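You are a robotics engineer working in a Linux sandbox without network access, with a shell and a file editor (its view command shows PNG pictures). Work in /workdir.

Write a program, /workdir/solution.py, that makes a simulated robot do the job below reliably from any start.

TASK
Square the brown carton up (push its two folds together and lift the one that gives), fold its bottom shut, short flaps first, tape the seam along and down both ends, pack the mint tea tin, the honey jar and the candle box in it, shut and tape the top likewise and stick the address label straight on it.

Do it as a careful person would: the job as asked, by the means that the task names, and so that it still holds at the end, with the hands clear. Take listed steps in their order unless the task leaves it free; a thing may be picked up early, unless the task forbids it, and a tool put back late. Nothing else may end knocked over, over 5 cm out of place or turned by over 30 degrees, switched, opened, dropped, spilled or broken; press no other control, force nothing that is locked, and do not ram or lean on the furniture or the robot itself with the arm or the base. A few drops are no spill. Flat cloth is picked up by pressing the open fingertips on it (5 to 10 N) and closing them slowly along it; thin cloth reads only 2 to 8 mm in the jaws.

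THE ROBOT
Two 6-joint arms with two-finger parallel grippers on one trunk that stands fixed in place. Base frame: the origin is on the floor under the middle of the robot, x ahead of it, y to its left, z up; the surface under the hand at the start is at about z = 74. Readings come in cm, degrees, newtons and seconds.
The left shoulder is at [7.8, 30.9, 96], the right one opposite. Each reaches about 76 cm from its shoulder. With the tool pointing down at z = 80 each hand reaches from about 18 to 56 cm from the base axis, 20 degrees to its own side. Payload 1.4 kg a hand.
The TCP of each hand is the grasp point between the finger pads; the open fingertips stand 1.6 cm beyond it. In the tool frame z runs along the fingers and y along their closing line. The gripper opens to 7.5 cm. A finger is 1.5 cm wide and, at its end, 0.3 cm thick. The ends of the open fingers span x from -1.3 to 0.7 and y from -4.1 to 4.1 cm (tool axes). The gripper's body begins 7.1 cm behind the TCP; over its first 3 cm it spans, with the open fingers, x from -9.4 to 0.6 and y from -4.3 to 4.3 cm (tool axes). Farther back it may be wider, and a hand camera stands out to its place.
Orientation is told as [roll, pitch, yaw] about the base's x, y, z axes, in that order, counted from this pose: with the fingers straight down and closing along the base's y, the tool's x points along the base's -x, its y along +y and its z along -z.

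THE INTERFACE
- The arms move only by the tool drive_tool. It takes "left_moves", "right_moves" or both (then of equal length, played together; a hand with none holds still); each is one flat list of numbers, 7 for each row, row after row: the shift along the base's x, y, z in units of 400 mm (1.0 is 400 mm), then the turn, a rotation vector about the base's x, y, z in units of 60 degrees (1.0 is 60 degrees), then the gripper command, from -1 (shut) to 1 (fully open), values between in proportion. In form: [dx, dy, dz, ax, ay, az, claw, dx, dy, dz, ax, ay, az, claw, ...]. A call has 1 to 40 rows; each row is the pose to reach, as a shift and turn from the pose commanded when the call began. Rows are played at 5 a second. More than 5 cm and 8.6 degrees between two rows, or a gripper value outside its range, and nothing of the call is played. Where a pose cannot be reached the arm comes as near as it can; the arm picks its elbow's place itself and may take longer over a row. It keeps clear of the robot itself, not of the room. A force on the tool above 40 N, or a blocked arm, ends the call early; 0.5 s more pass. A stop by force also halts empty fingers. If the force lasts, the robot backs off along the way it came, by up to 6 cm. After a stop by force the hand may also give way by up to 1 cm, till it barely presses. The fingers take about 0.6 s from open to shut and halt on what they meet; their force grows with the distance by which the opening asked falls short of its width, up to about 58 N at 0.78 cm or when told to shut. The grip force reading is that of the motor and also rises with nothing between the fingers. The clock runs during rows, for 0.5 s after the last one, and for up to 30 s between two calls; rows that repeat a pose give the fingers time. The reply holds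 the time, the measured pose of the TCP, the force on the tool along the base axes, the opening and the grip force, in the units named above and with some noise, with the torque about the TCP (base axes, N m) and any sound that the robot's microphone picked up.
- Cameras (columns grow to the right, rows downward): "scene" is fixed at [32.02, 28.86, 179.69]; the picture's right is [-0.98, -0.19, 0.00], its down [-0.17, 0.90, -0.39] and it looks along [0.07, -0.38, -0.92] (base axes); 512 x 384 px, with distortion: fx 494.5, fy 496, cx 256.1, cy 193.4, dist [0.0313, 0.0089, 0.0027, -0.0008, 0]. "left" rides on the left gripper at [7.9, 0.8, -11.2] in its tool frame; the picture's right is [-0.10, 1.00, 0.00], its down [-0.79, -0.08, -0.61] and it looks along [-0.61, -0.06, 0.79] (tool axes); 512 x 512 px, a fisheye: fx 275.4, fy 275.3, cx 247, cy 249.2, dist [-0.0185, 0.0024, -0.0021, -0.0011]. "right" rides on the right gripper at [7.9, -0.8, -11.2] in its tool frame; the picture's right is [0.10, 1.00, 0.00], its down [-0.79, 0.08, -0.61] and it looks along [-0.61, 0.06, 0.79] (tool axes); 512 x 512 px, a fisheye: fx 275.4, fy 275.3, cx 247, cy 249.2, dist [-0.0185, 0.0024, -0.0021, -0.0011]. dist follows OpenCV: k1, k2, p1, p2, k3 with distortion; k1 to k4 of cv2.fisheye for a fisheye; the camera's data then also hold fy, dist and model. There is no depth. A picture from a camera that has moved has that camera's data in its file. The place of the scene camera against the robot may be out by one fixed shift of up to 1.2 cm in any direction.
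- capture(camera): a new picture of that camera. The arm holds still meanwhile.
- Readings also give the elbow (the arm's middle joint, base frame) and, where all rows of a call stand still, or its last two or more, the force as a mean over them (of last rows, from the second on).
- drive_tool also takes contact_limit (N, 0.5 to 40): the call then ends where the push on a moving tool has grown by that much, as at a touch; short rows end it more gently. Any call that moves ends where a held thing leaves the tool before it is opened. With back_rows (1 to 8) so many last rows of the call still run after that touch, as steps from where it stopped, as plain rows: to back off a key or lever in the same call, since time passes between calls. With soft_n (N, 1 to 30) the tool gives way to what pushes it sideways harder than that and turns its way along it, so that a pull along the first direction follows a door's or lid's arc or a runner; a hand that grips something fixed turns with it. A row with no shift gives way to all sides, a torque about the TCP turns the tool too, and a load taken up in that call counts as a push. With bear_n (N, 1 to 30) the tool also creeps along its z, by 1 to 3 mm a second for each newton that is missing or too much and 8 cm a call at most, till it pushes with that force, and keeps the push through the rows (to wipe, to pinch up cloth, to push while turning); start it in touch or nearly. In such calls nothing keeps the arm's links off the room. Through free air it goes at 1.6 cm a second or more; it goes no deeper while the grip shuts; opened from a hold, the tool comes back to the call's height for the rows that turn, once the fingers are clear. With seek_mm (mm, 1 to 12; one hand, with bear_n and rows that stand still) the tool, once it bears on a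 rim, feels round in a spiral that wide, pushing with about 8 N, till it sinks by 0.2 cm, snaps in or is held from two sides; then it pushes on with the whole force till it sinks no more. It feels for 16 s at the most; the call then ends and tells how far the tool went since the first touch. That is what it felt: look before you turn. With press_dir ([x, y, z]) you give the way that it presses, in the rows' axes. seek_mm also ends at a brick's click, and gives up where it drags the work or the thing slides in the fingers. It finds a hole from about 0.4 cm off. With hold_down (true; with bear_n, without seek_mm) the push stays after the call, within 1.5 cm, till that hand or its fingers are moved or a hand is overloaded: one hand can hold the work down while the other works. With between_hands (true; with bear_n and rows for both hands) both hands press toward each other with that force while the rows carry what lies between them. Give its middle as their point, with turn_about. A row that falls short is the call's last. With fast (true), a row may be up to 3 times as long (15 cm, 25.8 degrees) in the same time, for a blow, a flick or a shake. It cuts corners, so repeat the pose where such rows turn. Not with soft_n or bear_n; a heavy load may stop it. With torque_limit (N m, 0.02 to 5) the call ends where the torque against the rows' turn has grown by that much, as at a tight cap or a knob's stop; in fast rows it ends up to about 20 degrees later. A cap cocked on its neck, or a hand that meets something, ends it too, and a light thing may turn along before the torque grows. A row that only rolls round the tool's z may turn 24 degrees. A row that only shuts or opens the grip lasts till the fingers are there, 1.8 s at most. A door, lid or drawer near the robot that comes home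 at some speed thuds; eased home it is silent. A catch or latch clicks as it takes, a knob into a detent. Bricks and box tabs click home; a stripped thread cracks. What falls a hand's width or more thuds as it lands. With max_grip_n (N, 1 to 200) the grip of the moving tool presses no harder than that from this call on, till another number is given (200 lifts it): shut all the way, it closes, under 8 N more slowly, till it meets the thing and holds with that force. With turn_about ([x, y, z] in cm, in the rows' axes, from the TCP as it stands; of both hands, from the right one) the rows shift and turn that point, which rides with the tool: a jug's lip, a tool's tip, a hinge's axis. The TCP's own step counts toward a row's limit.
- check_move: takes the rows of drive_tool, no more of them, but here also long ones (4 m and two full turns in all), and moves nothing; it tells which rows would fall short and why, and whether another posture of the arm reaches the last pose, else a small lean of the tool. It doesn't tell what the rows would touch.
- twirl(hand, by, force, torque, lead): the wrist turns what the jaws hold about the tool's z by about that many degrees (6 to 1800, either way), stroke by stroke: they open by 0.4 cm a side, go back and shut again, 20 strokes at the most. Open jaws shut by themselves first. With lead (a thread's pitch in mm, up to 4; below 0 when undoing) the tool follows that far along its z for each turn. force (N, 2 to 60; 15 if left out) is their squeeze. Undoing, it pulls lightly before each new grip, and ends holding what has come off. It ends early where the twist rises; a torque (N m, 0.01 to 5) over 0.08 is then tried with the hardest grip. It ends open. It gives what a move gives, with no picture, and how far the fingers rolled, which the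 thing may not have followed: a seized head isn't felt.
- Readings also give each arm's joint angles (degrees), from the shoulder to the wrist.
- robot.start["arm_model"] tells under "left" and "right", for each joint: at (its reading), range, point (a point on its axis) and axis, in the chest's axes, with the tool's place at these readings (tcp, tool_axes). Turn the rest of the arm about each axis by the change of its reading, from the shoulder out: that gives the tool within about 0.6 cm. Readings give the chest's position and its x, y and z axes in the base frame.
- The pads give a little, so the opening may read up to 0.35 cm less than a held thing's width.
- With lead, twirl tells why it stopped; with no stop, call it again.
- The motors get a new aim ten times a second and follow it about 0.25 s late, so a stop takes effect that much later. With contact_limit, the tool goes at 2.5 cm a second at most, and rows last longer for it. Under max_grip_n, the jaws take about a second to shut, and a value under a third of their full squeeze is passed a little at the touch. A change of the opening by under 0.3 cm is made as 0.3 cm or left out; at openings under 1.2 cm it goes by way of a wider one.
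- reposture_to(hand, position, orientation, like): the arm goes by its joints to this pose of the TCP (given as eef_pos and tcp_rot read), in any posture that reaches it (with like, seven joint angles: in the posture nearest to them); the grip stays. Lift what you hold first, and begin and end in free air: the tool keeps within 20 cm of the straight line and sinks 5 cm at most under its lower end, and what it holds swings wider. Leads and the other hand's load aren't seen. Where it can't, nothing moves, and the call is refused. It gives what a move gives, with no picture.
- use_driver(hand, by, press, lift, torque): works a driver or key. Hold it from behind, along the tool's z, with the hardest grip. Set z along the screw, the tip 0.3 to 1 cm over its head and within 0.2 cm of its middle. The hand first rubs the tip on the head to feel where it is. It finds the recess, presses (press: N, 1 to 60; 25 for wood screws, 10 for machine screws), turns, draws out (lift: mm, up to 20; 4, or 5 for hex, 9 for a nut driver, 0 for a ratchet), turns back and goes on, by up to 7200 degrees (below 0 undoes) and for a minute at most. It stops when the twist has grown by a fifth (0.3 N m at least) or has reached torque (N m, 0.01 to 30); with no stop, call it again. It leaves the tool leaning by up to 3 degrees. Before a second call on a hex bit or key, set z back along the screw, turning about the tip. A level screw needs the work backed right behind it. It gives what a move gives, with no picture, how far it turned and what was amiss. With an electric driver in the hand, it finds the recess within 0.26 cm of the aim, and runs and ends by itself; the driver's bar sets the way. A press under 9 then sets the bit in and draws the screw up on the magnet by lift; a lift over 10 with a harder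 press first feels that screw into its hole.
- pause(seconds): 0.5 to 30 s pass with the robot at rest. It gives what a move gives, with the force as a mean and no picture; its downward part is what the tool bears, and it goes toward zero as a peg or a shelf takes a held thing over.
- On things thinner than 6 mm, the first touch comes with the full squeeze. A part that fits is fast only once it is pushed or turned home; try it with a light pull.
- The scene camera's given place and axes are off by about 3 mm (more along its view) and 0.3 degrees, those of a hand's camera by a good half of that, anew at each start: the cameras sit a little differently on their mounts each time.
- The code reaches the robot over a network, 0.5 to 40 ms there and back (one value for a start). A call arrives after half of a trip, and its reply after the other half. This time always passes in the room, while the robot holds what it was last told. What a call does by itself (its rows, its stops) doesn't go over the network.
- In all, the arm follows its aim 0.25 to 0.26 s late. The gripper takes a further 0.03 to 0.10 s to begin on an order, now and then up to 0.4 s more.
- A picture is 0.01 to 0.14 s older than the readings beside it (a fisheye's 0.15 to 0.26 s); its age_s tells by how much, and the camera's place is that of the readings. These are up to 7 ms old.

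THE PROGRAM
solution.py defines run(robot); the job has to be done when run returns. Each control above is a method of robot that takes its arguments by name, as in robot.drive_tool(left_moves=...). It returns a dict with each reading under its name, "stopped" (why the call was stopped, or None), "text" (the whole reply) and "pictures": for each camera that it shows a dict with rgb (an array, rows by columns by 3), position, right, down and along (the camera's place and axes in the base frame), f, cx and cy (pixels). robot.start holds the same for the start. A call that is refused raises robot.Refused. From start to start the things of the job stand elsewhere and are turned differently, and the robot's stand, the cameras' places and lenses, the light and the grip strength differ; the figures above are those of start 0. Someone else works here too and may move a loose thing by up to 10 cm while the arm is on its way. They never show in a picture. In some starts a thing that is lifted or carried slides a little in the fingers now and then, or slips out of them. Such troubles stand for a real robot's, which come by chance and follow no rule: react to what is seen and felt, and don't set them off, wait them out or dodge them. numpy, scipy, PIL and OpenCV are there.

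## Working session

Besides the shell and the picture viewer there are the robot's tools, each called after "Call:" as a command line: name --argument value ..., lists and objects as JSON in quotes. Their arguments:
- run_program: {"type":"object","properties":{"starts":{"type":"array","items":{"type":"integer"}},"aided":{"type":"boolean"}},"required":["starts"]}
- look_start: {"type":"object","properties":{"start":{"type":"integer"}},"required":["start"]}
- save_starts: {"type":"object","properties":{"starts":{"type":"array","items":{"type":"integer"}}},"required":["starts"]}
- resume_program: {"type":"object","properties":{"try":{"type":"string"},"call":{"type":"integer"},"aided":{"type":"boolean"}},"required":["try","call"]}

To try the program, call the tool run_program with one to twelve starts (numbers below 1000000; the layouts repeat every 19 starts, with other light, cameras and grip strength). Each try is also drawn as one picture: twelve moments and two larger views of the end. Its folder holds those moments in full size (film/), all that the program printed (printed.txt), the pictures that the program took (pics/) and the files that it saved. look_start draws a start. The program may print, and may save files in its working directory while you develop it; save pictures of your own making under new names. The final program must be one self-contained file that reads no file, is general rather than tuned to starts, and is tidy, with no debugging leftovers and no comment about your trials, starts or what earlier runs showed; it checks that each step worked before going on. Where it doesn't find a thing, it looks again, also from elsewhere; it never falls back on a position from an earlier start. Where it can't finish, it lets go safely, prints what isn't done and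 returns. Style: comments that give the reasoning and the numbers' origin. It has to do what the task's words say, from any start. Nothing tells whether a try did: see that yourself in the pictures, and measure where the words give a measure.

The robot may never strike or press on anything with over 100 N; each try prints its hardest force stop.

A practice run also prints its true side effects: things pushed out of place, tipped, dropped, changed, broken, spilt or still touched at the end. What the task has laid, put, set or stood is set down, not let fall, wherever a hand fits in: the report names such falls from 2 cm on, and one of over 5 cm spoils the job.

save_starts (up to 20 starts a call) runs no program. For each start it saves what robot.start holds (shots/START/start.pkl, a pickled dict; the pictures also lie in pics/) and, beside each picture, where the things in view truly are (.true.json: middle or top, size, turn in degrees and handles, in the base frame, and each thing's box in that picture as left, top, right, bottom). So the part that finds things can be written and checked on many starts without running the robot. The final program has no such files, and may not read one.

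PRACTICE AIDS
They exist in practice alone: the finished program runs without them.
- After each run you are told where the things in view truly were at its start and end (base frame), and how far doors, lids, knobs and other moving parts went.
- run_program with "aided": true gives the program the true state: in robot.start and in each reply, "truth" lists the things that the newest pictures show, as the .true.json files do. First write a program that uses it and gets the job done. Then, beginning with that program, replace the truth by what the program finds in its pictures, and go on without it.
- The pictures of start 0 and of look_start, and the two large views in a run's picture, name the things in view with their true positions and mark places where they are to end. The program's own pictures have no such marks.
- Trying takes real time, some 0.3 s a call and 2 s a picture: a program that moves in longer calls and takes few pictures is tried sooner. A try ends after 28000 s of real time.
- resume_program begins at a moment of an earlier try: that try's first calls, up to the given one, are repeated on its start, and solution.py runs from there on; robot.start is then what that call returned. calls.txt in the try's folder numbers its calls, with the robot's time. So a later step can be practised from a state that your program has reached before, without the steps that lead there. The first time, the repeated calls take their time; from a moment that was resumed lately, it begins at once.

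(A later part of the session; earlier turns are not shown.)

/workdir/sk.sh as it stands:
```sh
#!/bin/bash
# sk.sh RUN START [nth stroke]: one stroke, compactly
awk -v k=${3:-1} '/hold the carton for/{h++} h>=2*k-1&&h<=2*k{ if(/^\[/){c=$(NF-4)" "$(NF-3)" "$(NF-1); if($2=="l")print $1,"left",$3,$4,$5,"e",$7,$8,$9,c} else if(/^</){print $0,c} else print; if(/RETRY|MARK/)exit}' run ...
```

```bash
cd /workdir && cat p/b_robot.py && cat p/g_bench.py
```

```text
# ---------------------------------------------------------------- arms

# The joints are springs. These stiffnesses (N m/rad) and the friction in Arm.lead are fitted to the difference
# between commanded and measured joint angles; the gears' give (degrees per N m) and play to the cameras' places.
STIFFNESS = vec(80, 80, 80, 10, 10, 10)
GIVE = vec(0, 0.045, 0.08, 0.53, 0.9, 0)
PLAY = vec(0.14, 0.04, 0, 0.04, 0.08, 0.17)
TRIM_LIMIT = vec(4, 4, 4, 12, 12, 8)      # degrees of extra lead, about 12 N at the fingertips
NO_FORCE = np.zeros(3)


class Arm:
    """One arm. Joint angles are always those that it reports; poses are where the tool truly is."""

    def __init__(self, name, reply):
        self.name, self.side = name, 1 if name == 'left' else -1
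        self.offsets, self.shift = np.zeros(6), np.zeros(3)       # of the joints' zeros and of the whole arm
        self.eye_shift, self.eye_turn = np.zeros(3), np.eye(3)    # of the camera on its mount
        self.let_go()
        self.read(reply)
        self.rest()
        self.grip = self.gap

    def let_go(self):
        self.cargo = None                 # what it carries, as it last stood, and the tool's pose in that thing's frame
        self.held = np.zeros((0, 4))      # balls (x, y, z, radius) that fill what it carries, in the tool frame
        self.load = (0, np.zeros(3))      # that thing's weight and centre of mass

    def read(self, reply):
        angles = Rotation.from_euler('xyz', reply[self.name + '_tcp_rot'], degrees=True)
        self.reading = vec(*reply[self.name + '_eef_pos']), angles.as_matrix() @ DOWN
        # Both are rounded, so their mean is finer than either. The third of the seven joints never moves.
        self.q = (inverse(self.side, *self.reading) + np.delete(reply[self.name + '_joint angles'], 2)) / 2
        self.gap = reply[self.name + '_finger_gap']

    def rest(self):
        """Takes the place where the arm stands as its aim, as the robot does after a stop."""
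        self.command, self.aim = self.reading, self.q.copy()
        self.heading, self.trim = np.zeros(6), np.zeros(6)

    def true(self, q):
        return q + self.offsets + GIVE * weight_torques(q + self.offsets)

    def pose_at(self, q):
        p, R = forward(self.side, self.true(q))
        return p + self.shift, R

    @property
    def pose(self):
        return self.pose_at(self.q)

    @property
    def goal(self):
        return self.pose_at(self.aim)

    @property
    def tip(self):
        p, R = self.pose
        return p + R @ TIP

    @property
    def lag(self):
        """How far the fingertips stand from their aim: the surest sign of contact on these soft arms."""
        p, R = self.goal
        return self.tip - p - R @ TIP

    def margin(self, q):
        """Degrees to the nearest joint limit, which binds the true and the reported angle, or to a stretched elbow."""
        low, high = q + np.minimum(self.offsets, 0), q + np.maximum(self.offsets, 0)
        return np.minimum(np.minimum(low - Q_MIN, Q_MAX - high).min(-1) - 1.5, low[..., 2] - 34)

    def solve(self, p, R):
        q = inverse(self.side, p - self.shift, R)
        q = q - GIVE * weight_torques(q) - self.offsets
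        return q, self.margin(q)

    def lead(self, q, heading, push):
        """How far the command must lie beyond q for the arm to get there and push with this force (and torque)."""
        p, R, joints, axes = chain(self.side, q + self.offsets)

        def torques(point, force):
            return vec(*[np.cross(point - joint, force) @ axis for joint, axis in zip(joints, axes)]) / 100

        wanted = torques(p, push[:3]) + torques(p + R @ self.load[1], Z * self.load[0])
        if len(push) == 6:
            wanted += np.array(axes) @ push[3:] / 100
        # Friction grows with the weight that a joint bears.
        borne = weight_torques(q + self.offsets)
        friction = vec(0.3, 0.25, 0.3, 0.5, 0.58, 0.55) + vec(0, 0.11, 0.11, 0.4, 1.2, 0) * abs(borne)
        return np.degrees(wanted / STIFFNESS) + heading * friction + vec(0, 0, -0.2, 0, 0, 0) + self.trim


class Rig:
    """The robot's controls in terms of true poses and of forces."""

    def __init__(self, robot):
        self.robot = robot
        self.left, self.right = self.arms = Arm('left', robot.start), Arm('right', robot.start)
        self.scene_shift, self.scene_turn = np.zeros(3), np.eye(3)
        self.heard = ''

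    def other(self, arm):
        return self.right if arm is self.left else self.left

    def capture(self, name):
        return Camera(name, self.robot.capture(camera=name)['pictures'][name], self)

    def play(self, rows, **options):
        """Runs {arm: [(joint angles, force), ...]}, all lists equally long."""
        commands = {}
        for arm, own in rows.items():
            before, heading, commands[arm] = arm.aim, arm.heading, []
            for q, push in own:
                # Friction turns round as soon as a joint has gone a tenth of a degree the other way.
                heading = np.clip(heading + (q - before) / 0.1, -1, 1)
                ahead = np.clip(q + arm.lead(q, heading, push), Q_MIN + 0.3, Q_MAX - 0.3)
                commands[arm].append((forward(arm.side, ahead), q, heading))
                before = q
        # The lead may stretch a row beyond the 5 cm and 8.6 degrees that are allowed.
        sequence, last = [], {arm: arm.command for arm in rows}
        for row in zip(*commands.values()):
            row = dict(zip(rows, row))
            count = max(steps_between(last[arm], row[arm][0], 4.9, 8.4) for arm in rows)
            parts = {arm: between(last[arm], row[arm][0], count) for arm in rows}
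            sequence += [{arm: (parts[arm][i], *row[arm][1:]) for arm in rows} for i in range(count)]
            last = {arm: row[arm][0] for arm in rows}
        while sequence:
            # A call has up to 40 rows. Its turns count from its start, and would flip round at 180 degrees.
            turns = [max(norm(rotvec(row[arm][0][1] @ arm.command[1].T)) for arm in rows) for row in sequence[:40]]
            count = next((i for i, turn in enumerate(turns) if turn > 165), 40)
            self.drive(sequence[:count], options)
            sequence = sequence[count:]

    def drive(self, part, options):
        moves = {}
        for arm in part[0]:
            p0, R0 = arm.command
            poses = [row[arm][0] for row in part]
            moves[arm.name + '_moves'] = [float(v) for p, R in poses
                                          for v in (*(p - p0) / 40, *rotvec(R @ R0.T) / 60, arm.grip / 3.75 - 1)]
        try:
            # A row that falls short would leave the commanded pose unknown, so the robot is asked first.
            answer = self.robot.check_move(**moves)['text']
            if 'fall short' in answer:
                raise Unreachable(answer)
            reply = self.robot.drive_tool(**moves, **options)
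        except self.robot.Refused as refusal:
            raise Stopped(str(refusal))
        for arm in self.arms:
            arm.read(reply)
        lines = reply['text'].split('\n')
        self.heard = ' '.join(line for line in lines if line.startswith('heard'))
        why = reply['stopped'] or ' '.join(line for line in lines if 'out of reach' in line)
        for arm in part[0]:
            arm.command, arm.aim, arm.heading = part[-1][arm]
            if why:
                arm.rest()
        if why:
            raise Stopped(why)

    def follow(self, paths, step=1.0, hold=0, steer=(), **options):
        """Takes each arm in {arm: [(position, rotation[, force]), ...]} through its poses, in straight lines.

        Arms in steer make up for their lag every third row, and so overcome a resistance that isn't known.
        """
        rows, last = {arm: [] for arm in paths}, {arm: arm.goal for arm in paths}
        for poses in zip(*paths.values()):
            count = max(steps_between(last[arm], pose, step, min(3 * step + 1.5, 7)) for arm, pose in zip(paths, poses))
            for arm, pose in zip(paths, poses):
                for p, R in between(last[arm], pose, count):
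                    q, margin = arm.solve(p, R)
                    if margin < -1:
                        raise Trouble(f'the {arm.name} arm cannot reach {p.round()}')
                    rows[arm].append((q, pose[2] if len(pose) > 2 else NO_FORCE))
                last[arm] = pose
        rows = {arm: own + own[-1:] * hold for arm, own in rows.items()}
        total = len(next(iter(rows.values())))
        chunk = 3 if steer else total
        for i in range(0, total, chunk):
            self.play({arm: own[i:i + chunk] for arm, own in rows.items()}, **options)
            for arm in steer:
                if norm(arm.lag) > 3:
                    raise Trouble(f'the {arm.name} hand is held up')
                arm.trim = np.clip(arm.trim + 0.8 * (arm.aim - arm.q), -TRIM_LIMIT, TRIM_LIMIT)

    def move(self, arm, *poses, **options):
        self.follow({arm: poses}, **options)

    def shift(self, arm, by, **options):
        p, R = arm.goal
        self.move(arm, (p + by, R), **options)

    def settle(self, arm):
        """Works off the few millimetres by which an arm comes to rest beside its aim."""
        for _ in range(3):
            if norm(arm.lag) < 0.15:
                break
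            arm.trim = np.clip(arm.trim + 0.8 * (arm.aim - arm.q), -TRIM_LIMIT, TRIM_LIMIT)
            self.move(arm, arm.goal, hold=1)

    def jaws(self, arm, gap, **options):
        arm.grip = float(np.clip(gap, 0, 7.5))
        self.move(arm, arm.goal, hold=6 if gap == 0 else 3, **options)


# ---------------------------------------------------------------- cameras

# What the shut gripper covers of its own camera's picture, and the fisheye's image circle.
GRIPPER_OUTLINE = np.array([(245, 200), (272, 243), (316, 298), (330, 335), (388, 338), (388, 422), (338, 457), (338, 512),
                            (156, 512), (156, 457), (104, 422), (104, 338), (162, 335), (176, 295), (218, 243)])
HAND_MASK = cv2.fillPoly(cv2.circle(np.zeros((512, 512), np.uint8), (247, 249), 292, 255, -1), [GRIPPER_OUTLINE], 0)


class Camera:
    """One picture with the lens and the place that it was taken from."""

    def __init__(self, name, data, rig):
        self.name, self.rgb = name, data['rgb']
        self.focal, self.centre = vec(data['f'], data.get('fy', data['f'])), vec(data['cx'], data['cy'])
        self.lens, self.fisheye = vec(*data.get('dist', [0] * 5)), data.get('model') == 'fisheye'
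        u, _, vt = np.linalg.svd(np.column_stack([data['right'], data['down'], data['along']]))
        self.given = vec(*data['position']), u @ vt
        self.postures = {arm.name: (arm.q - PLAY * arm.heading, arm.gap) for arm in rig.arms}
        self.mask = HAND_MASK if self.fisheye else np.full(self.rgb.shape[:2], 255, np.uint8)
        for arm in rig.arms:
            if arm.name == name:
                p, R = arm.reading
                self.given = (self.given[0] - p) @ R, R.T @ self.given[1]
        self.place(rig)

    def place(self, rig):
        """Sets the camera's true pose from the rig's calibration."""
        if self.name == 'scene':
            self.p, self.R = self.given[0] + rig.scene_shift, rig.scene_turn @ self.given[1]
        else:
            arm = getattr(rig, self.name)
            p, R = arm.pose_at(self.postures[self.name][0])
            self.p, self.R = p + R @ (self.given[0] + arm.eye_shift), R @ arm.eye_turn @ self.given[1]

    def distort(self, x, y):
        k = self.lens
        r2 = x * x + y * y
        gain = 1 + r2 * (k[0] + r2 * (k[1] + r2 * k[4]))
        return np.stack([x * gain + 2 * k[2] * x * y + k[3] * (r2 + 2 * x * x), y * gain + k[2] * (r2 + 2 * y * y) + 2 * k[3] * x * y], -1)

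    def stretch(self, angle):
        k, a2 = self.lens, angle * angle
        return 1 + a2 * (k[0] + a2 * (k[1] + a2 * (k[2] + a2 * k[3])))

    def project(self, points):
        c = (points - self.p) @ self.R
        if self.fisheye:
            r = np.hypot(c[..., 0], c[..., 1]) + 1e-9
            angle = np.minimum(np.arctan2(r, c[..., 2]), 1.4)
            return c[..., :2] * (angle * self.stretch(angle) / r)[..., None] * self.focal + self.centre
        depth = np.maximum(c[..., 2], 1)
        return self.distort(np.clip(c[..., 0] / depth, -2, 2), np.clip(c[..., 1] / depth, -2, 2)) * self.focal + self.centre

    def rays(self, pixels):
        """Unit vectors toward these pixels, in the camera's axes."""
        seen = (pixels - self.centre) / self.focal
        if self.fisheye:
            r = angle = norm(seen) + 1e-9
            for _ in range(6):
                angle = r / self.stretch(angle)
            return np.c_[seen * (np.sin(angle) / r)[:, None], np.cos(angle)]
        ideal = seen
        for _ in range(6):
            ideal = ideal + seen - self.distort(*ideal.T)
        return unit(np.c_[ideal, np.ones(len(ideal))])
# ---------------------------------------------------------------- the bench: what is known about the table

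class Bench:
    """The robot with what it has seen of the table."""

    def __init__(self, rig):
        self.rig, self.left, self.right = rig, rig.left, rig.right
        self.things = {}         # by name, all that stands on the table
        self.homes = {}          # the same as it was first seen
        self.gun_place = None    # where the tape gun lies between its uses
        self.doubts = []         # how else the carton may stand, while a step is under way
        self.failures = 0        # of the step that is under way
        self.views = []          # the latest look
        self.bare = None         # for each square cm, the distance to the table's edge or to something unknown

    @property
    def carton(self):
        return self.things['carton']

    def note(self, thing):
        self.things[thing.name] = thing
        return thing

    def others(self, *names):
        return [thing for thing in self.things.values() if thing.name not in names]

    def space(self, *without):
        return Space(BODY + [TABLE_TOP] + boxes_of(self.others(*without)))

    def bare_at(self, points):
        x, y = np.clip(np.round(points[..., :2] - (10, -90)).astype(int), 0, (69, 139)).T
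        return self.bare[x, y].T

    def view(self, arm, target, space, way=None, distance=36.0):
        """A hand camera's picture of the target, if possible from this direction."""
        rig = self.rig
        space = space.beside(rig.other(arm))
        blockers = link_boxes(-arm.side, rig.other(arm).q, 0) + BODY

        def poses(x):
            sight = rz(x[:, 0]) @ ry(90 + x[:, 1])
            # The fingers cover the picture's lower half; what lies 12 degrees off the tool's axis is in the clear.
            R = sight @ rz(x[:, 2]) @ ry(12)
            eye = target - sight[..., 2] * x[:, 3:]
            return eye - R @ (EYE * (1, arm.side, 1)), R, eye

        def cost(x):
            p, R, eye = poses(x)
            q = arm.solve(p, R)[0]
            wish = ((x[:, 3] - distance) / 6) ** 2 + (norm(q - arm.aim) / 120) ** 2
            wish += 12 * (1 - unit(eye - target) @ (Z if way is None else unit(way)))
            line = target + np.linspace(0.2, 1, 6)[:, None, None] * (eye - target)
            return posture_cost(arm, p, R, arm.grip, space, wish + 5 * (box_distance(line, blockers).min(0) < 4), room=4, keep=120)

        x, least = search(cost, (-180, 25, -180, 0.7 * distance), (180, 90, 180, 1.4 * distance), 2500, 3)
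        if least > 200:
            raise Trouble(f'the {arm.name} camera cannot be brought to bear')
        p, R, _ = poses(x[None])
        travel(rig, arm, (p[0], R[0]), space, hold=3)
        return rig.capture(arm.name)

    def look(self, model, *arms, aim=False, least=0.25, **more):
        """Finds a thing that should be where the model has it, but may have been moved by a hand's breadth.

        The first pictures are taken from where the arms stand, unless aim is set. more: other fields to fit.
        """
        doubts, others = [guess for guess in self.doubts if guess.name == model.name], self.others(model.name)
        for way, turn in ((Z + 0.5 * Y, 30), (Z - 0.5 * X, 60), (Z + 0.5 * X, 90)):
            space = self.space(model.name).plus(boxes_of([model, *doubts]))
            cameras = [self.view(arm, model.at(), space, way * (1, arm.side, 1)) if aim else self.rig.capture(arm.name) for arm in arms]
            self.views = [View(camera, self.rig) for camera in cameras + [self.rig.capture('scene')]]
            found, score = locate(self.views, model, 0, 8, others, **more)
            fits = [locate(self.views, model, 12, turn, others, **more)]
            fits += [locate(self.views, guess, 12, turn, others, skew=min(guess.skew / 4, 12)) for guess in doubts]
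            moved, better = max(fits, key=lambda fit: fit[1])
            if better > score + 0.05:
                found, score = moved, better
            report(self, model, found, score, fits)  # DEV
            if score > least:
                self.doubts = [] if doubts else self.doubts
                return self.note(found)
            aim = True
        raise Trouble(f'the {model.name} is not to be seen')

    def settle_doubt(self, **more):
        """Looks whether the carton has come to stand as was hoped, or in one of the other ways."""
        hoped, *self.doubts = *self.doubts, self.carton
        self.note(hoped)
        return self.look(hoped, *self.rig.arms, aim=True, **more)

    def approach(self, name, poses, gap, **more):
        """Brings the hands to poses(thing), {arm: pose}, and sees from there where the thing is now."""
        for _ in range(4):
            thing = self.things[name]
            planned = poses(thing)
            bring(self.rig, planned, self.space(), gap, hold=3)
            seen = self.look(thing, *planned, **more)
            there = all(norm(arm.goal[0] - pose[0]) < 0.1 for arm, pose in planned.items())
            if there and norm(seen.at() - thing.at()) < 1.5 and abs(seen.yaw - thing.yaw) < 9:
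                return seen
        raise Trouble(f'the {name} does not stay where it is')

    def best_place(self, thing, wish, give, room, extra=lambda places: 0):
        """The thing at the place (x, y, yaw) that comes nearest to the wish and leaves it room.

        give: by how much each may miss the wish at a cost of 1. room: balls, in the thing's frame and with their height
        above the table, that have to be free; those on the table also have to lie on its bare top.
        """
        boxes = BODY + boxes_of(self.others(thing.name))

        def cost(places):
            points = point_of(*places.T[:2], TABLE)[:, None] + room[:, :3] @ rz(-places[:, 2])
            lack = np.maximum(room[:, 3] - box_distance(points, boxes), 0).max(1)
            off = np.maximum(1 - self.bare_at(points[:, room[:, 2] == 0]) / 2, 0).mean(1)
            return norm((places - wish) / give) ** 2 + 9 * lack ** 2 + 40 * off + extra(places)

        (x, y, yaw), least = search(cost, vec(*wish) - 4 * vec(*give), vec(*wish) + 4 * vec(*give), 1500, 4)
        print('  place', thing.name, fmt((x, y, yaw)), 'cost %.1f' % least)  # DEV
        return replace(thing, x=x, y=y, yaw=yaw)

    def survey_pictures(self, way):
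        """Pictures of each arm's side of the table, from this direction."""
        cameras = []
        for arm, targets in ((self.left, ((36, 16), (42, -8))), (self.right, ((40, -26), (38, -54)))):
            cameras += [self.view(arm, vec(*target, TABLE + 3), UNSEEN, way, 42) for target in targets]
            park(self.rig, arm, UNSEEN)
        return cameras

    def find_all(self, cameras):
        """Finds everything, in the parts of the table that the arms can work in. The last four cameras look from above."""
        rig, views = self.rig, [View(camera, self.rig) for camera in cameras]

        def find(model, where, far, turn, least=0.3, **more):
            guess = replace(model, **dict(zip(('x', 'y', 'yaw'), where)))
            region = guess.at() + grid([-1, 0, 1], [-1, 0, 1], [0]) * far * 0.7
            # Each part of the region is searched in the views that show it best.
            quality = np.array([view.sees(region, []) * unit(view.camera.p - region)[:, 2] / norm(view.camera.p - region) for view in views])
            found = locate([views[i] for i in np.unique(np.argsort(-quality, 0)[:2])], guess, far, turn, self.others(model.name), **more)[0]
            found, score = locate(views, found, 0, min(turn, 10), self.others(model.name), **more)
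            if score < least:
                raise Trouble(f'the {model.name} is not to be seen')
            return self.note(found)

        # Matching pictures with one another leaves the height of the whole open by a centimetre or two; the label settles it.
        label = find(LABEL, (50, 14, 0), 24, 50, z=2)
        drop = Z * (label.z - TABLE)
        rig.scene_shift, rig.left.shift, rig.right.shift = rig.scene_shift - drop, rig.left.shift - drop, rig.right.shift - drop
        for camera in cameras:
            camera.place(rig)
        self.note(replace(label, z=TABLE))
        find(LEAFLET, (60, -17, 0), 20, 20)
        find(GUN, (40, -54, 0), 22, 50)
        find(Carton(0, 0, 0, FLAT, lying=1), (38, -24, -95), 20, 40, least=0.2)
        candles, tin = find(CANDLES, (36, 16, 0), 26, 90), find(TIN, (36, 16, 0), 26, 45)
        middle, row = (candles.at() + tin.at()) / 2, candles.at() - tin.at()
        jar = find(JAR, (*middle[:2], 0), 12, 0, least=0.25)
        # The tray's rim hardly shows against the table, but the goods stand in a row along its middle.
        find(TRAY, (jar.x, jar.y, math.degrees(math.atan2(row[1], row[0]))), 0, 5, least=0)
        self.map_table(views)
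        self.homes = dict(self.things)

    def map_table(self, views):
        """Bare table is what looks like wood from some side, or lies under a known thing."""
        cells = grid(range(10, 80), range(-90, 50), [TABLE]).reshape(70, 140, 3)
        wood = np.sort([view.tint_match(cells, 0)[0] for view in views], 0)[-2] > 0.55
        known = box_distance(cells + Z, boxes_of(self.others('carton'))) < 2.5
        bare = cv2.morphologyEx(np.uint8((wood | known) & (cells[..., 0] > 16)), cv2.MORPH_CLOSE, np.ones((3, 3)))
        self.bare = cv2.distanceTransform(np.pad(bare, 1), cv2.DIST_L2, 3)[1:-1, 1:-1]
```

```bash
cd /workdir && ./sk.sh 117 41 2 | tail -42; python3 st.py 117
```

```text
<1365> 2.9 6.3 F 5.5 0.5 | is 2.7 0.6 6.5 L96 a0.1 | T 2.8 0.7 6.5 rip t90 !! heard:
<1367> 1.4 6.3 F 5.5 0.4 | is 1.5 0.4 6.5 L93 a-0.2 | T 1.5 0.6 6.4 rip t90 !! heard:
<1369> 1.5 6.3 F 5.5 0.0 | is 1.6 0.4 6.5 L93 a-0.4 | T 1.5 0.8 6.5  44.9 -16.3 y-58
[1371] left 35.2 -15.2 87.1 e 0.0 0.0 0.2 44.9 -16.3 y-58
[1373] left 39.1 -10.5 88.1 e 0.1 0.4 -0.5 44.9 -16.3 y-58
[1375] left 39.1 -10.5 88.1 e -0.0 0.1 -0.3 44.9 -16.3 y-58
[1377] left 39.1 -10.5 88.1 e -0.1 0.1 -0.2 44.9 -16.3 y-58
[1379] left 39.1 -10.5 88.1 e -0.1 0.1 -0.2 44.9 -16.3 y-58
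[1381] left 39.1 -10.5 84.1 e -0.2 0.1 -0.1 44.9 -16.3 y-58
<1383> 0.2 6.3 F 5.5 0.4 | is 0.1 0.1 6.5 L87 a-0.4 | T 0.2 0.3 6.5  44.9 -16.3 y-58
<1385> -1.3 6.3 F 5.5 0.4 | is -1.6 -0.0 6.5 L81 a-0.4 | T -1.5 0.2 6.4 rip t90 !! heard:
<1387> -2.8 6.3 F 5.5 0.2 | is -3.0 0.1 6.5 L75 a-0.4 | T -3.0 0.3 6.5 rip t90 !! heard:
<1389> -4.3 6.3 F 5.5 0.1 | is -4.2 -0.1 6.5 L68 a-0.4 | T -4.1 0.3 6.5 rip t90 !! heard:
<1391> -5.8 6.3 F 5.5 0.2 | is -5.6 -0.0 6.6 L59 a-0.4 | T -5.6 0.2 6.5  44.9 -16.3 y-58
<1393> -7.3 6.3 F 5.5 0.4 | is -7.4 -0.0 6.6 L50 a-0.4 | T -7.2 0.1 6.4 rip t90 !! heard:
<1395> -8.8 6.3 F 5.5 0.4 | is -8.3 -0.3 6.5 L41 a-0.2 | T -8.2 -0.3 6.3 rip t90 !! heard:
<1397> -10.3 6.3 F 5.5 0.8 | is -10.0 -0.2 6.5 L38 a-0.1 | T -9.7 -0.1 6.5 rip t90 !! heard:
<1399> -11.0 6.3 F 4.0 1.0 | is -10.7 0.0 6.6 L38 a-0.1 | T -10.6 0.2 6.4  44.9 -16.3 y-58
<1401> -11.7 6.3 F 4.0 1.2 | is -14.8 0.4 3.8 L44 a-0.4 | T -14.8 0.7 3.4  44.9 -16.3 y-58
<1403> -12.7 3.6 F 0.0 1.2 | is -13.5 -0.6 2.0 L38 a-0.0 | T -13.5 -0.4 1.6  44.9 -16.3 y-58
<1405> -12.7 3.6 F 0.0 -0.2 | is -13.1 -0.2 2.7 L37 a0.1 | T -13.2 -0.1 2.2  44.9 -16.3 y-58
<1407> -12.7 3.6 F 0.0 -1.0 | is -13.3 0.2 3.3 L37 a-0.0 | T -13.4 0.3 2.9  44.9 -16.3 y-58
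<1409> -12.4 3.6 F 3.0 0.0 | is -12.3 -0.1 3.8 L35 a0.0 | T -12.6 0.1 3.3  44.9 -16.3 y-58
<1411> -12.4 3.6 F 5.5 0.0 | is -12.1 -0.1 3.8 L35 a0.1 | T -12.7 0.2 3.3 rip t90 !! heard:
<1413> -12.4 2.3 F 5.5 1.2 | is -12.1 -0.2 2.6 L35 a0.2 | T -12.7 0.1 2.1  44.9 -16.3 y-58
<1415> -12.4 0.8 F 5.5 1.4 | is -12.1 -0.1 1.0 L35 a0.3 | T -12.6 0.4 0.5 rip t90 !! heard:
<1417> -12.4 -0.7 F 5.5 1.5 | is -12.1 0.0 -0.5 L35 a0.2 | T -12.7 0.4 -1.1 snap, rip !! None snap,
<1419> -12.4 -2.2 F 5.5 1.6 | is -12.2 -0.1 -1.9 L35 a0.3 | T -12.7 0.3 -2.4  44.9 -16.3 y-58
<1421> -12.4 -1.9 F 4.0 0.0 | is -12.2 0.1 -1.9 L43 a0.2 | T -12.6 0.5 -2.4  44.9 -16.3 y-58
<1423> -12.4 -1.9 F 4.0 0.0 | is -12.6 1.2 -0.7 L55 a-0.5 | T -13.2 1.8 -1.0  44.9 -16.3 y-58
<1425> -15.4 0.3 F 0.0 0.0 | is -16.1 -0.1 0.1 L56 a-0.4 | T -16.2 0.2 -0.3  44.9 -16.3 y-58
<1427> -15.4 10.0 F 0.0 0.0 | is -15.5 -0.1 10.1 L60 a-0.4 | T -15.9 0.2 9.7 snap t90 !! heard:
<1429> 9.0 10.0 F 0.0 0.0 | is 9.8 0.0 9.9 L94 a-0.4 | T 9.6 0.1 9.8  44.9 -16.3 y-58
  LOOK tape gun 39.6 -59.0 16.5  moved 0.1 -0.0 -0.5 score 0.75 err -0.3 0.1 0.0 -0.5
[1449] left 39.1 -10.5 87.1 e -0.4 0.8 -1.9 44.5 -15.3 y-57
[1451] left 28.3 44.9 103.3 e 0.1 0.5 0.4 51.4 1.6 y-37
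[1455] left 40.3 -15.2 96.4 e -0.4 -0.4 -0.3 51.4 1.6 y-37
[1458] left 33.7 -4.6 95.8 e -0.0 -0.1 0.2 51.4 1.6 y-37
  TAPE L 0 0 0 0 0 0 0 0 0 0 0 0 0 0 0 0 [0.1 1.  0. ]
  TAPE R 0 0 1 0 5 10 13 17 23 21 10 0 0 0 0 0 [0. 0. 1.]
  TAPE left end 0 0 0 0 [0.2 1.  0. ]
  !! RETRY the carton's left end is not taped ['<lambda>', 'tape_seam', 'check_tape']
lateral T-is: sight, right end, seam>0, seam -1..-6, seam<-8, left air, left press | true v min max on left | first press w | snaps at
117/40   0.6   0.4   0.4   0.5   0.3   0.3   0.3 | 0.0 0.5 | 2.8 | (-13 0.5 -0.8 L54)
117/40   0.2   0.2   0.2   0.2   0.0   0.4   0.6 | -0.1 0.2 | 2.8 | (13 0.3 0.1 L125) (-13 0.1 -0.3 L35) (-13 0.7 -0.9 L55)
117/41   0.4   0.3   0.4   0.5   0.4   0.6   0.5 | 0.5 0.6 | 2.8 | (-13 0.9 -0.6 L55)
117/41   0.2   0.3   0.3   0.2   0.1   0.1   0.4 | 0.1 0.4 | 3.3 | (13 0.6 1.4 L124) (-13 0.4 -1.1 L35) (-16 0.2 9.7 L60)
117/42   0.2   0.3   0.2   0.3  -0.1   0.1   0.3 | 0.0 0.3 | 3.4 | (-17 0.1 9.2 L60)
117/42   0.0   0.3   0.1   0.0  -0.4   0.0   0.2 | -0.3 0.4 | 2.9 | (13 0.5 0.1 L125) (-13 0.2 0.2 L35) (-16 -0.4 9.2 L60)
117/44   0.5   0.4   0.0  -0.1  -0.2  -0.2  -0.2 | -0.3 -0.1 | 2.7 | (-13 0.1 -0.6 L54)
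117/44   0.3   0.2   0.3   0.3   0.2   0.2   0.2 | -0.2 0.3 | 2.8 | (13 0.4 1.3 L123) (-13 0.2 0.1 L35) (-16 0.2 9.6 L60)
117/51   0.5   0.2   0.3   0.4   0.3   0.4   0.6 | 0.3 0.8 | 3.1 | (-13 0.7 -0.6 L55)
117/51   0.4   0.4   0.4   0.5   0.3   0.6   0.9 | 0.6 1.0 | 3.0 | (13 0.5 0.1 L125) (-13 0.8 0.1 L35) (-13 1.6 -0.9 L55)
117/52   0.5   0.2   0.4   0.6   0.4   0.5   0.4 | 0.2 0.4 | 3.2 | (-16 0.1 9.6 L60)
117/52   0.3   0.0   0.2   0.1  -0.1  -0.4  -0.5 | -0.7 -0.2 | 2.1 | (13 0.2 1.1 L124) (-13 -0.7 0.2 L36) (-15 -0.2 9.6 L60)
117/58   0.3   0.4   0.2   0.2  -0.3  -0.1  -0.2 | -0.2 -0.1 | 2.8 | (-13 0.3 -0.8 L55)
117/58   0.2   0.5   0.2   0.1  -0.3  -0.2   0.1 | 0.7 0.9 | 2.9 | (13 0.9 0.2 L126) (-13 0.8 -0.1 L35) (-16 0.7 9.3 L60)
117/64   0.3   0.3   0.4   0.4   0.3   0.4   0.3 | 0.0 0.5 | 3.5 | (-13 1.6 -1.0 L54)
117/64   0.3   0.5   0.3   0.2  -0.2  -0.0   0.0 | -0.5 0.4 | 3.3 | (13 0.7 1.2 L125) (-13 -0.1 -0.7 L34) (-16 -0.1 -0.2 L55)
```

```bash
cd /workdir && for s in 41 42 44 52 58; do echo == $s; grep -a -n "^\[" runs/117_start$s/out.txt | awk -F: '{print $2 $3}' | awk -v a=$(grep -a "MARK top " runs/117_start$s/out.txt | awk '{print $4}') '{n=substr($1,2)+0} n>a && $2=="l"' | head -32 | tail -18 | cut -c1-170 | grep -B2 -A3 " 87.1 e" | tail -7; done; cat runs/117_start41/printed.txt | tail; ls runs/117_start41 runs/117_start41/film
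```

```text
== 41
[1377] l 39.1 -10.5 88.1 e -0.1 0.1 -0.2 F -0 -0 2 | rb=93 lt=90 ft=89 Bt=90 rt=98 th=88 44.9 -16.3 79.0 y-58 t90
[1379] l 39.1 -10.5 88.1 e -0.1 0.1 -0.2 F -2 2 0 | rb=93 lt=90 ft=89 Bt=90 rt=98 th=88 44.9 -16.3 79.0 y-58 t90
[1381] l 39.1 -10.5 84.1 e -0.2 0.1 -0.1 F -1 1 18 | rb=93 lt=90 ft=89 Bt=90 rt=98 th=88 44.9 -16.3 79.0 y-58 t90
[1449] l 39.1 -10.5 87.1 e -0.4 0.8 -1.9 F 0 -0 -6 | rb=93 lt=90 ft=89 Bt=90 rt=97 th=88 44.5 -15.3 79.5 y-57 t92
[1451] l 28.3 44.9 103.3 e 0.1 0.5 0.4 F 2 -0 0 | 51.4 1.6 79.7 y-37 t90
[1455] l 40.3 -15.2 96.4 e -0.4 -0.4 -0.3 F -7 6 -2 | rb=92 Bt=90 lt=90 rt=97 ft=89 th=88 51.4 1.6 79.7 y-37 t90
[1458] l 33.7 -4.6 95.8 e -0.0 -0.1 0.2 F 3 -3 1 | rb=92 lt=90 Bt=90 ft=89 rt=97 th=88 51.4 1.6 79.7 y-37 t90
== 42
== 44
[1514] l 38.0 -10.5 88.1 e 0.4 -0.2 0.2 F 1 -0 1 | rb=93 lt=90 ft=89 Bt=90 rt=94 th=88 44.5 -16.0 79.0 y-58 t90
[1516] l 38.0 -10.5 88.1 e -0.0 -0.1 -0.1 F 1 -0 2 | rb=93 lt=90 ft=89 Bt=90 rt=94 th=88 44.5 -16.0 79.0 y-58 t90
[1518] l 38.0 -10.5 84.1 e -0.9 0.2 -0.1 F -1 2 20 | rb=93 lt=90 ft=89 Bt=90 rt=94 th=88 44.5 -16.0 79.0 y-58 t90
[1578] l 38.0 -10.5 87.1 e -0.1 -0.0 0.2 F -1 -1 -2 | rb=93 lt=90 ft=89 Bt=90 rt=94 th=88 44.5 -16.1 79.0 y-58 t90
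[1580] l 27.5 45.7 103.6 e -0.0 -0.1 -0.2 F 2 1 1 | th=88 44.5 -16.1 79.0 y-58 t90
[1584] l 39.9 -13.6 96.8 e -0.4 -0.2 -0.3 F -5 4 -2 | rb=93 ft=89 lt=90 Bt=90 rt=94 th=88 44.5 -16.1 79.0 y-58 t90
[1587] l 33.2 -4.1 95.4 e -0.0 -0.0 -0.3 F 3 -3 3 | rb=93 lt=90 ft=89 Bt=90 rt=94 th=88 44.5 -16.1 79.0 y-58 t90
== 52
[1522] l 38.1 -12.6 88.1 e -0.1 -0.1 -0.2 F -5 4 0 | rb=95 lt=90 ft=90 Bt=90 rt=92 th=88 43.9 -17.4 79.0 y-58 t90
[1524] l 38.1 -12.6 88.1 e -0.0 -0.0 -0.2 F -4 3 0 | rb=95 lt=90 ft=90 Bt=90 rt=92 th=88 43.9 -17.4 79.0 y-58 t90
[1526] l 38.1 -12.6 84.1 e -0.1 0.2 -0.2 F -2 3 19 | rb=95 lt=90 ft=90 Bt=90 rt=92 th=88 43.9 -17.4 79.0 y-58 t90
[1592] l 38.1 -12.6 87.1 e 0.2 -0.1 0.1 F -1 0 -3 | rb=95 lt=90 ft=90 Bt=90 rt=92 th=88 43.9 -17.4 79.0 y-58 t90
[1594] l 27.6 44.8 103.4 e 0.0 -0.2 -0.0 F 3 1 2 | rb=95 rt=92 th=88 43.9 -17.4 79.0 y-58 t90
[1598] l 40.2 -16.1 95.8 e -0.3 -0.2 -0.2 F -6 5 -1 | rb=95 ft=90 lt=90 Bt=90 rt=92 th=88 43.9 -17.4 79.0 y-58 t90
[1601] l 32.8 -5.9 95.8 e -0.0 -0.0 -0.1 F 3 -4 1 | rb=95 lt=90 ft=90 Bt=90 rt=92 th=88 43.9 -17.4 79.0 y-58 t90
== 58
[1459] l 34.9 -18.7 90.6 e 0.2 -0.0 -0.1 F 0 0 1 | rb=92 lt=89 ft=49 Bt=53 rt=96 th=88 43.9 -20.6 79.0 y-62 t90
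[1461] l 34.9 -18.7 84.1 e 0.0 0.5 -0.2 F -2 2 17 | rb=92 lt=90 ft=86 Bt=90 rt=96 th=88 43.9 -20.6 79.0 y-62 t90
[1506] l 34.9 -18.7 87.1 e 1.6 -0.1 -0.2 F -0 -0 -4 | rb=92 lt=90 ft=90 Bt=90 rt=96 th=88 43.9 -20.5 79.0 y-62 t90
[1508] l 38.9 -14.4 88.1 e 1.9 0.1 -0.1 F -7 5 0 | rb=92 lt=90 ft=90 Bt=90 rt=96 th=88 43.9 -20.5 79.0 y-62 t90
[1510] l 38.9 -14.4 88.1 e 0.6 -0.2 -0.6 F 4 -2 0 | rb=92 lt=90 ft=90 Bt=90 rt=96 th=88 43.9 -20.5 79.0 y-62 t90
[1512] l 38.8 -14.4 88.1 e -0.3 0.6 -1.7 F 6 -5 -1 | rb=92 lt=90 ft=90 Bt=90 rt=96 th=88 43.9 -20.5 79.0 y-62 t90
wall 1880 cpu 113
runs/117_start41:
calls.txt
film
film.png
out.txt
pics
pics.pkl
printed.txt
solution.py
state_aside.pkl
state_back.pkl
state_bottom.pkl
state_candles.pkl
state_jar.pkl
state_label.pkl
state_open.pkl
state_over.pkl
state_press.pkl
state_spread.pkl
state_square.pkl
state_survey.pkl
state_tape.pkl
state_tape2.pkl
state_tin.pkl
state_top.pkl

runs/117_start41/film:
00_0s.png
01_93s.png
02_297s.png
03_531s.png
04_830s.png
05_959s.png
06_1039s.png
07_1148s.png
08_1335s.png
09_1506s.png
10_1613s.png
11_1634s.png
```

```bash
cd /workdir && grep -a "^\[[0-9]*\] l " runs/117_start42/out.txt | grep -a -B4 -A3 " 87.1 e" | cut -c1-170 | tail -16; grep -a "hold the carton for" runs/117_start4[124]/out.txt | cut -c1-150; grep -a "^\[15[01][0-9]\] l " runs/117_start58/out.txt | cut -c1-150 | tail -6
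```

```text
[1272] l 36.9 -17.7 85.2 e 0.3 0.2 -0.1 F 2 2 5 | r 36.1 -23.4 84.3 e 0.1 0.1 -0.1 F -4 -5 14 | rb=94 Bt=90 lt=90 ft=79 rt=92 th=88 43.9 -18.9 79.0 y-59 t90
--
[1415] l 37.3 -13.9 90.6 e 0.1 -0.2 0.2 F -2 4 -1 | rb=93 lt=89 ft=51 Bt=53 rt=92 th=88 46.3 -15.3 79.0 y-59 t90
[1417] l 37.3 -13.9 90.6 e 0.2 -0.2 0.1 F -4 5 -2 | rb=93 lt=89 ft=51 Bt=53 rt=92 th=88 46.3 -15.3 79.0 y-59 t90
[1419] l 37.2 -13.9 90.6 e 0.2 -0.2 0.2 F -2 2 0 | rb=93 lt=89 ft=51 Bt=53 rt=92 th=88 46.3 -15.3 79.0 y-59 t90
[1421] l 37.3 -13.9 84.1 e 0.4 -0.0 -0.0 F -0 -0 18 | rb=93 lt=90 ft=87 Bt=90 rt=92 th=88 46.3 -15.3 79.0 y-59 t90
[1464] l 37.3 -13.9 87.1 e 0.2 -0.1 0.2 F 0 -1 -1 | rb=93 lt=90 ft=89 Bt=90 rt=92 th=88 46.3 -15.3 79.0 y-59 t90
[1466] l 41.3 -9.2 88.1 e 0.3 0.2 -0.1 F -6 3 2 | rb=93 lt=90 ft=89 Bt=90 rt=92 th=88 46.3 -15.3 79.0 y-59 t90
[1468] l 41.3 -9.2 88.1 e 0.3 -0.0 0.1 F -2 1 1 | rb=93 lt=90 ft=89 Bt=90 rt=92 th=88 46.3 -15.3 79.0 y-59 t90
[1470] l 41.3 -9.2 88.1 e 0.2 -0.0 0.0 F -3 3 1 | rb=93 lt=90 ft=89 Bt=90 rt=92 th=88 46.3 -15.3 79.0 y-59 t90
[1472] l 41.3 -9.2 88.1 e 0.2 -0.1 0.1 F -2 2 0 | rb=93 lt=90 ft=89 Bt=90 rt=92 th=88 46.3 -15.3 79.0 y-59 t90
[1474] l 41.3 -9.2 84.1 e -0.4 0.3 -0.3 F 1 -0 18 | rb=93 lt=90 ft=89 Bt=90 rt=92 th=88 46.3 -15.3 79.0 y-59 t90
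[1540] l 41.3 -9.2 87.1 e -0.2 0.6 -1.7 F -0 -1 -6 | rb=93 lt=90 ft=90 Bt=90 rt=92 th=88 46.6 -14.8 80.2 y-59 t95
[1542] l 28.2 46.2 104.0 e 0.1 -0.0 0.1 F 3 1 3 | 54.8 -5.1 80.1 y-47 t92
[1546] l 41.9 -12.8 96.6 e -0.4 -0.3 -0.3 F -6 5 -1 | rb=93 Bt=90 lt=90 ft=90 rt=92 th=88 54.8 -5.1 80.1 y-47 t92
[1549] l 36.6 -2.1 95.1 e 0.0 0.1 -0.1 F 5 -3 0 | rb=93 lt=90 Bt=90 ft=90 rt=92 th=88 54.8 -5.1 80.1 y-47 t92
runs/117_start41/out.txt:      m 42 c 3.9  hand hold the carton for the tape gun left [-6.  -0.  -0.2 36.1  0. ] 0
runs/117_start41/out.txt:      m 35 c 2.0  hand hold the carton for the tape gun left [ -6.6   5.6 -40.4  46.1  60. ] 0
runs/117_start41/out.txt:      m 52 c 4.2  hand hold the carton for the tape gun left [-6.  -0.   0.1 35.7  0. ] 0
runs/117_start41/out.txt:      m 45 c 1.4  hand hold the carton for the tape gun left [ -8.    5.8 -30.   57.9  61.3] 5
runs/117_start42/out.txt:      m 38 c 3.4  hand hold the carton for the tape gun left [-6.   0.   0.3 35.8 -0. ] 0
runs/117_start42/out.txt:      m 25 c 2.0  hand hold the carton for the tape gun left [ -5.    5.5 -35.   43.4  50.5] 0
runs/117_start42/out.txt:      m 48 c 4.2  hand hold the carton for the tape gun left [-6.   0.  -0.  35.8 -0. ] 0
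runs/117_start42/out.txt:      m 30 c 1.2  hand hold the carton for the tape gun left [ -8.    5.9 -40.4  63.   71.3] 8
runs/117_start44/out.txt:      m 35 c 3.9  hand hold the carton for the tape gun left [-6.  -0.   0.1 36.2 -0. ] 0
runs/117_start44/out.txt:      m 25 c 2.0  hand hold the carton for the tape gun left [ -5.3   5.5 -37.7  43.8  50.4] 0
runs/117_start44/out.txt:      m 51 c 4.2  hand hold the carton for the tape gun left [-6.  -0.   0.  35.8  0. ] 0
runs/117_start44/out.txt:      m 37 c 1.9  hand hold the carton for the tape gun left [ -8.    5.6 -37.4  61.8  28. ] 1
[1506] l 34.9 -18.7 87.1 e 1.6 -0.1 -0.2 F -0 -0 -4 | rb=92 lt=90 ft=90 Bt=90 rt=96 th=88 43.9 -20.5 79.0 y-62 t90
[1508] l 38.9 -14.4 88.1 e 1.9 0.1 -0.1 F -7 5 0 | rb=92 lt=90 ft=90 Bt=90 rt=96 th=88 43.9 -20.5 79.0 y-62 t90
[1510] l 38.9 -14.4 88.1 e 0.6 -0.2 -0.6 F 4 -2 0 | rb=92 lt=90 ft=90 Bt=90 rt=96 th=88 43.9 -20.5 79.0 y-62 t90
[1512] l 38.8 -14.4 88.1 e -0.3 0.6 -1.7 F 6 -5 -1 | rb=92 lt=90 ft=90 Bt=90 rt=96 th=88 43.9 -20.5 79.0 y-62 t90
[1514] l 38.8 -14.4 88.1 e -0.4 0.3 -1.1 F 5 -2 -1 | rb=92 lt=90 ft=90 Bt=90 rt=96 th=88 43.9 -20.5 79.0 y-62 t90
[1516] l 38.9 -14.4 84.1 e -0.2 0.6 -0.7 F 0 -0 15 | rb=92 lt=90 ft=90 Bt=90 rt=96 th=88 43.9 -20.5 79.0 y-62 t90
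```

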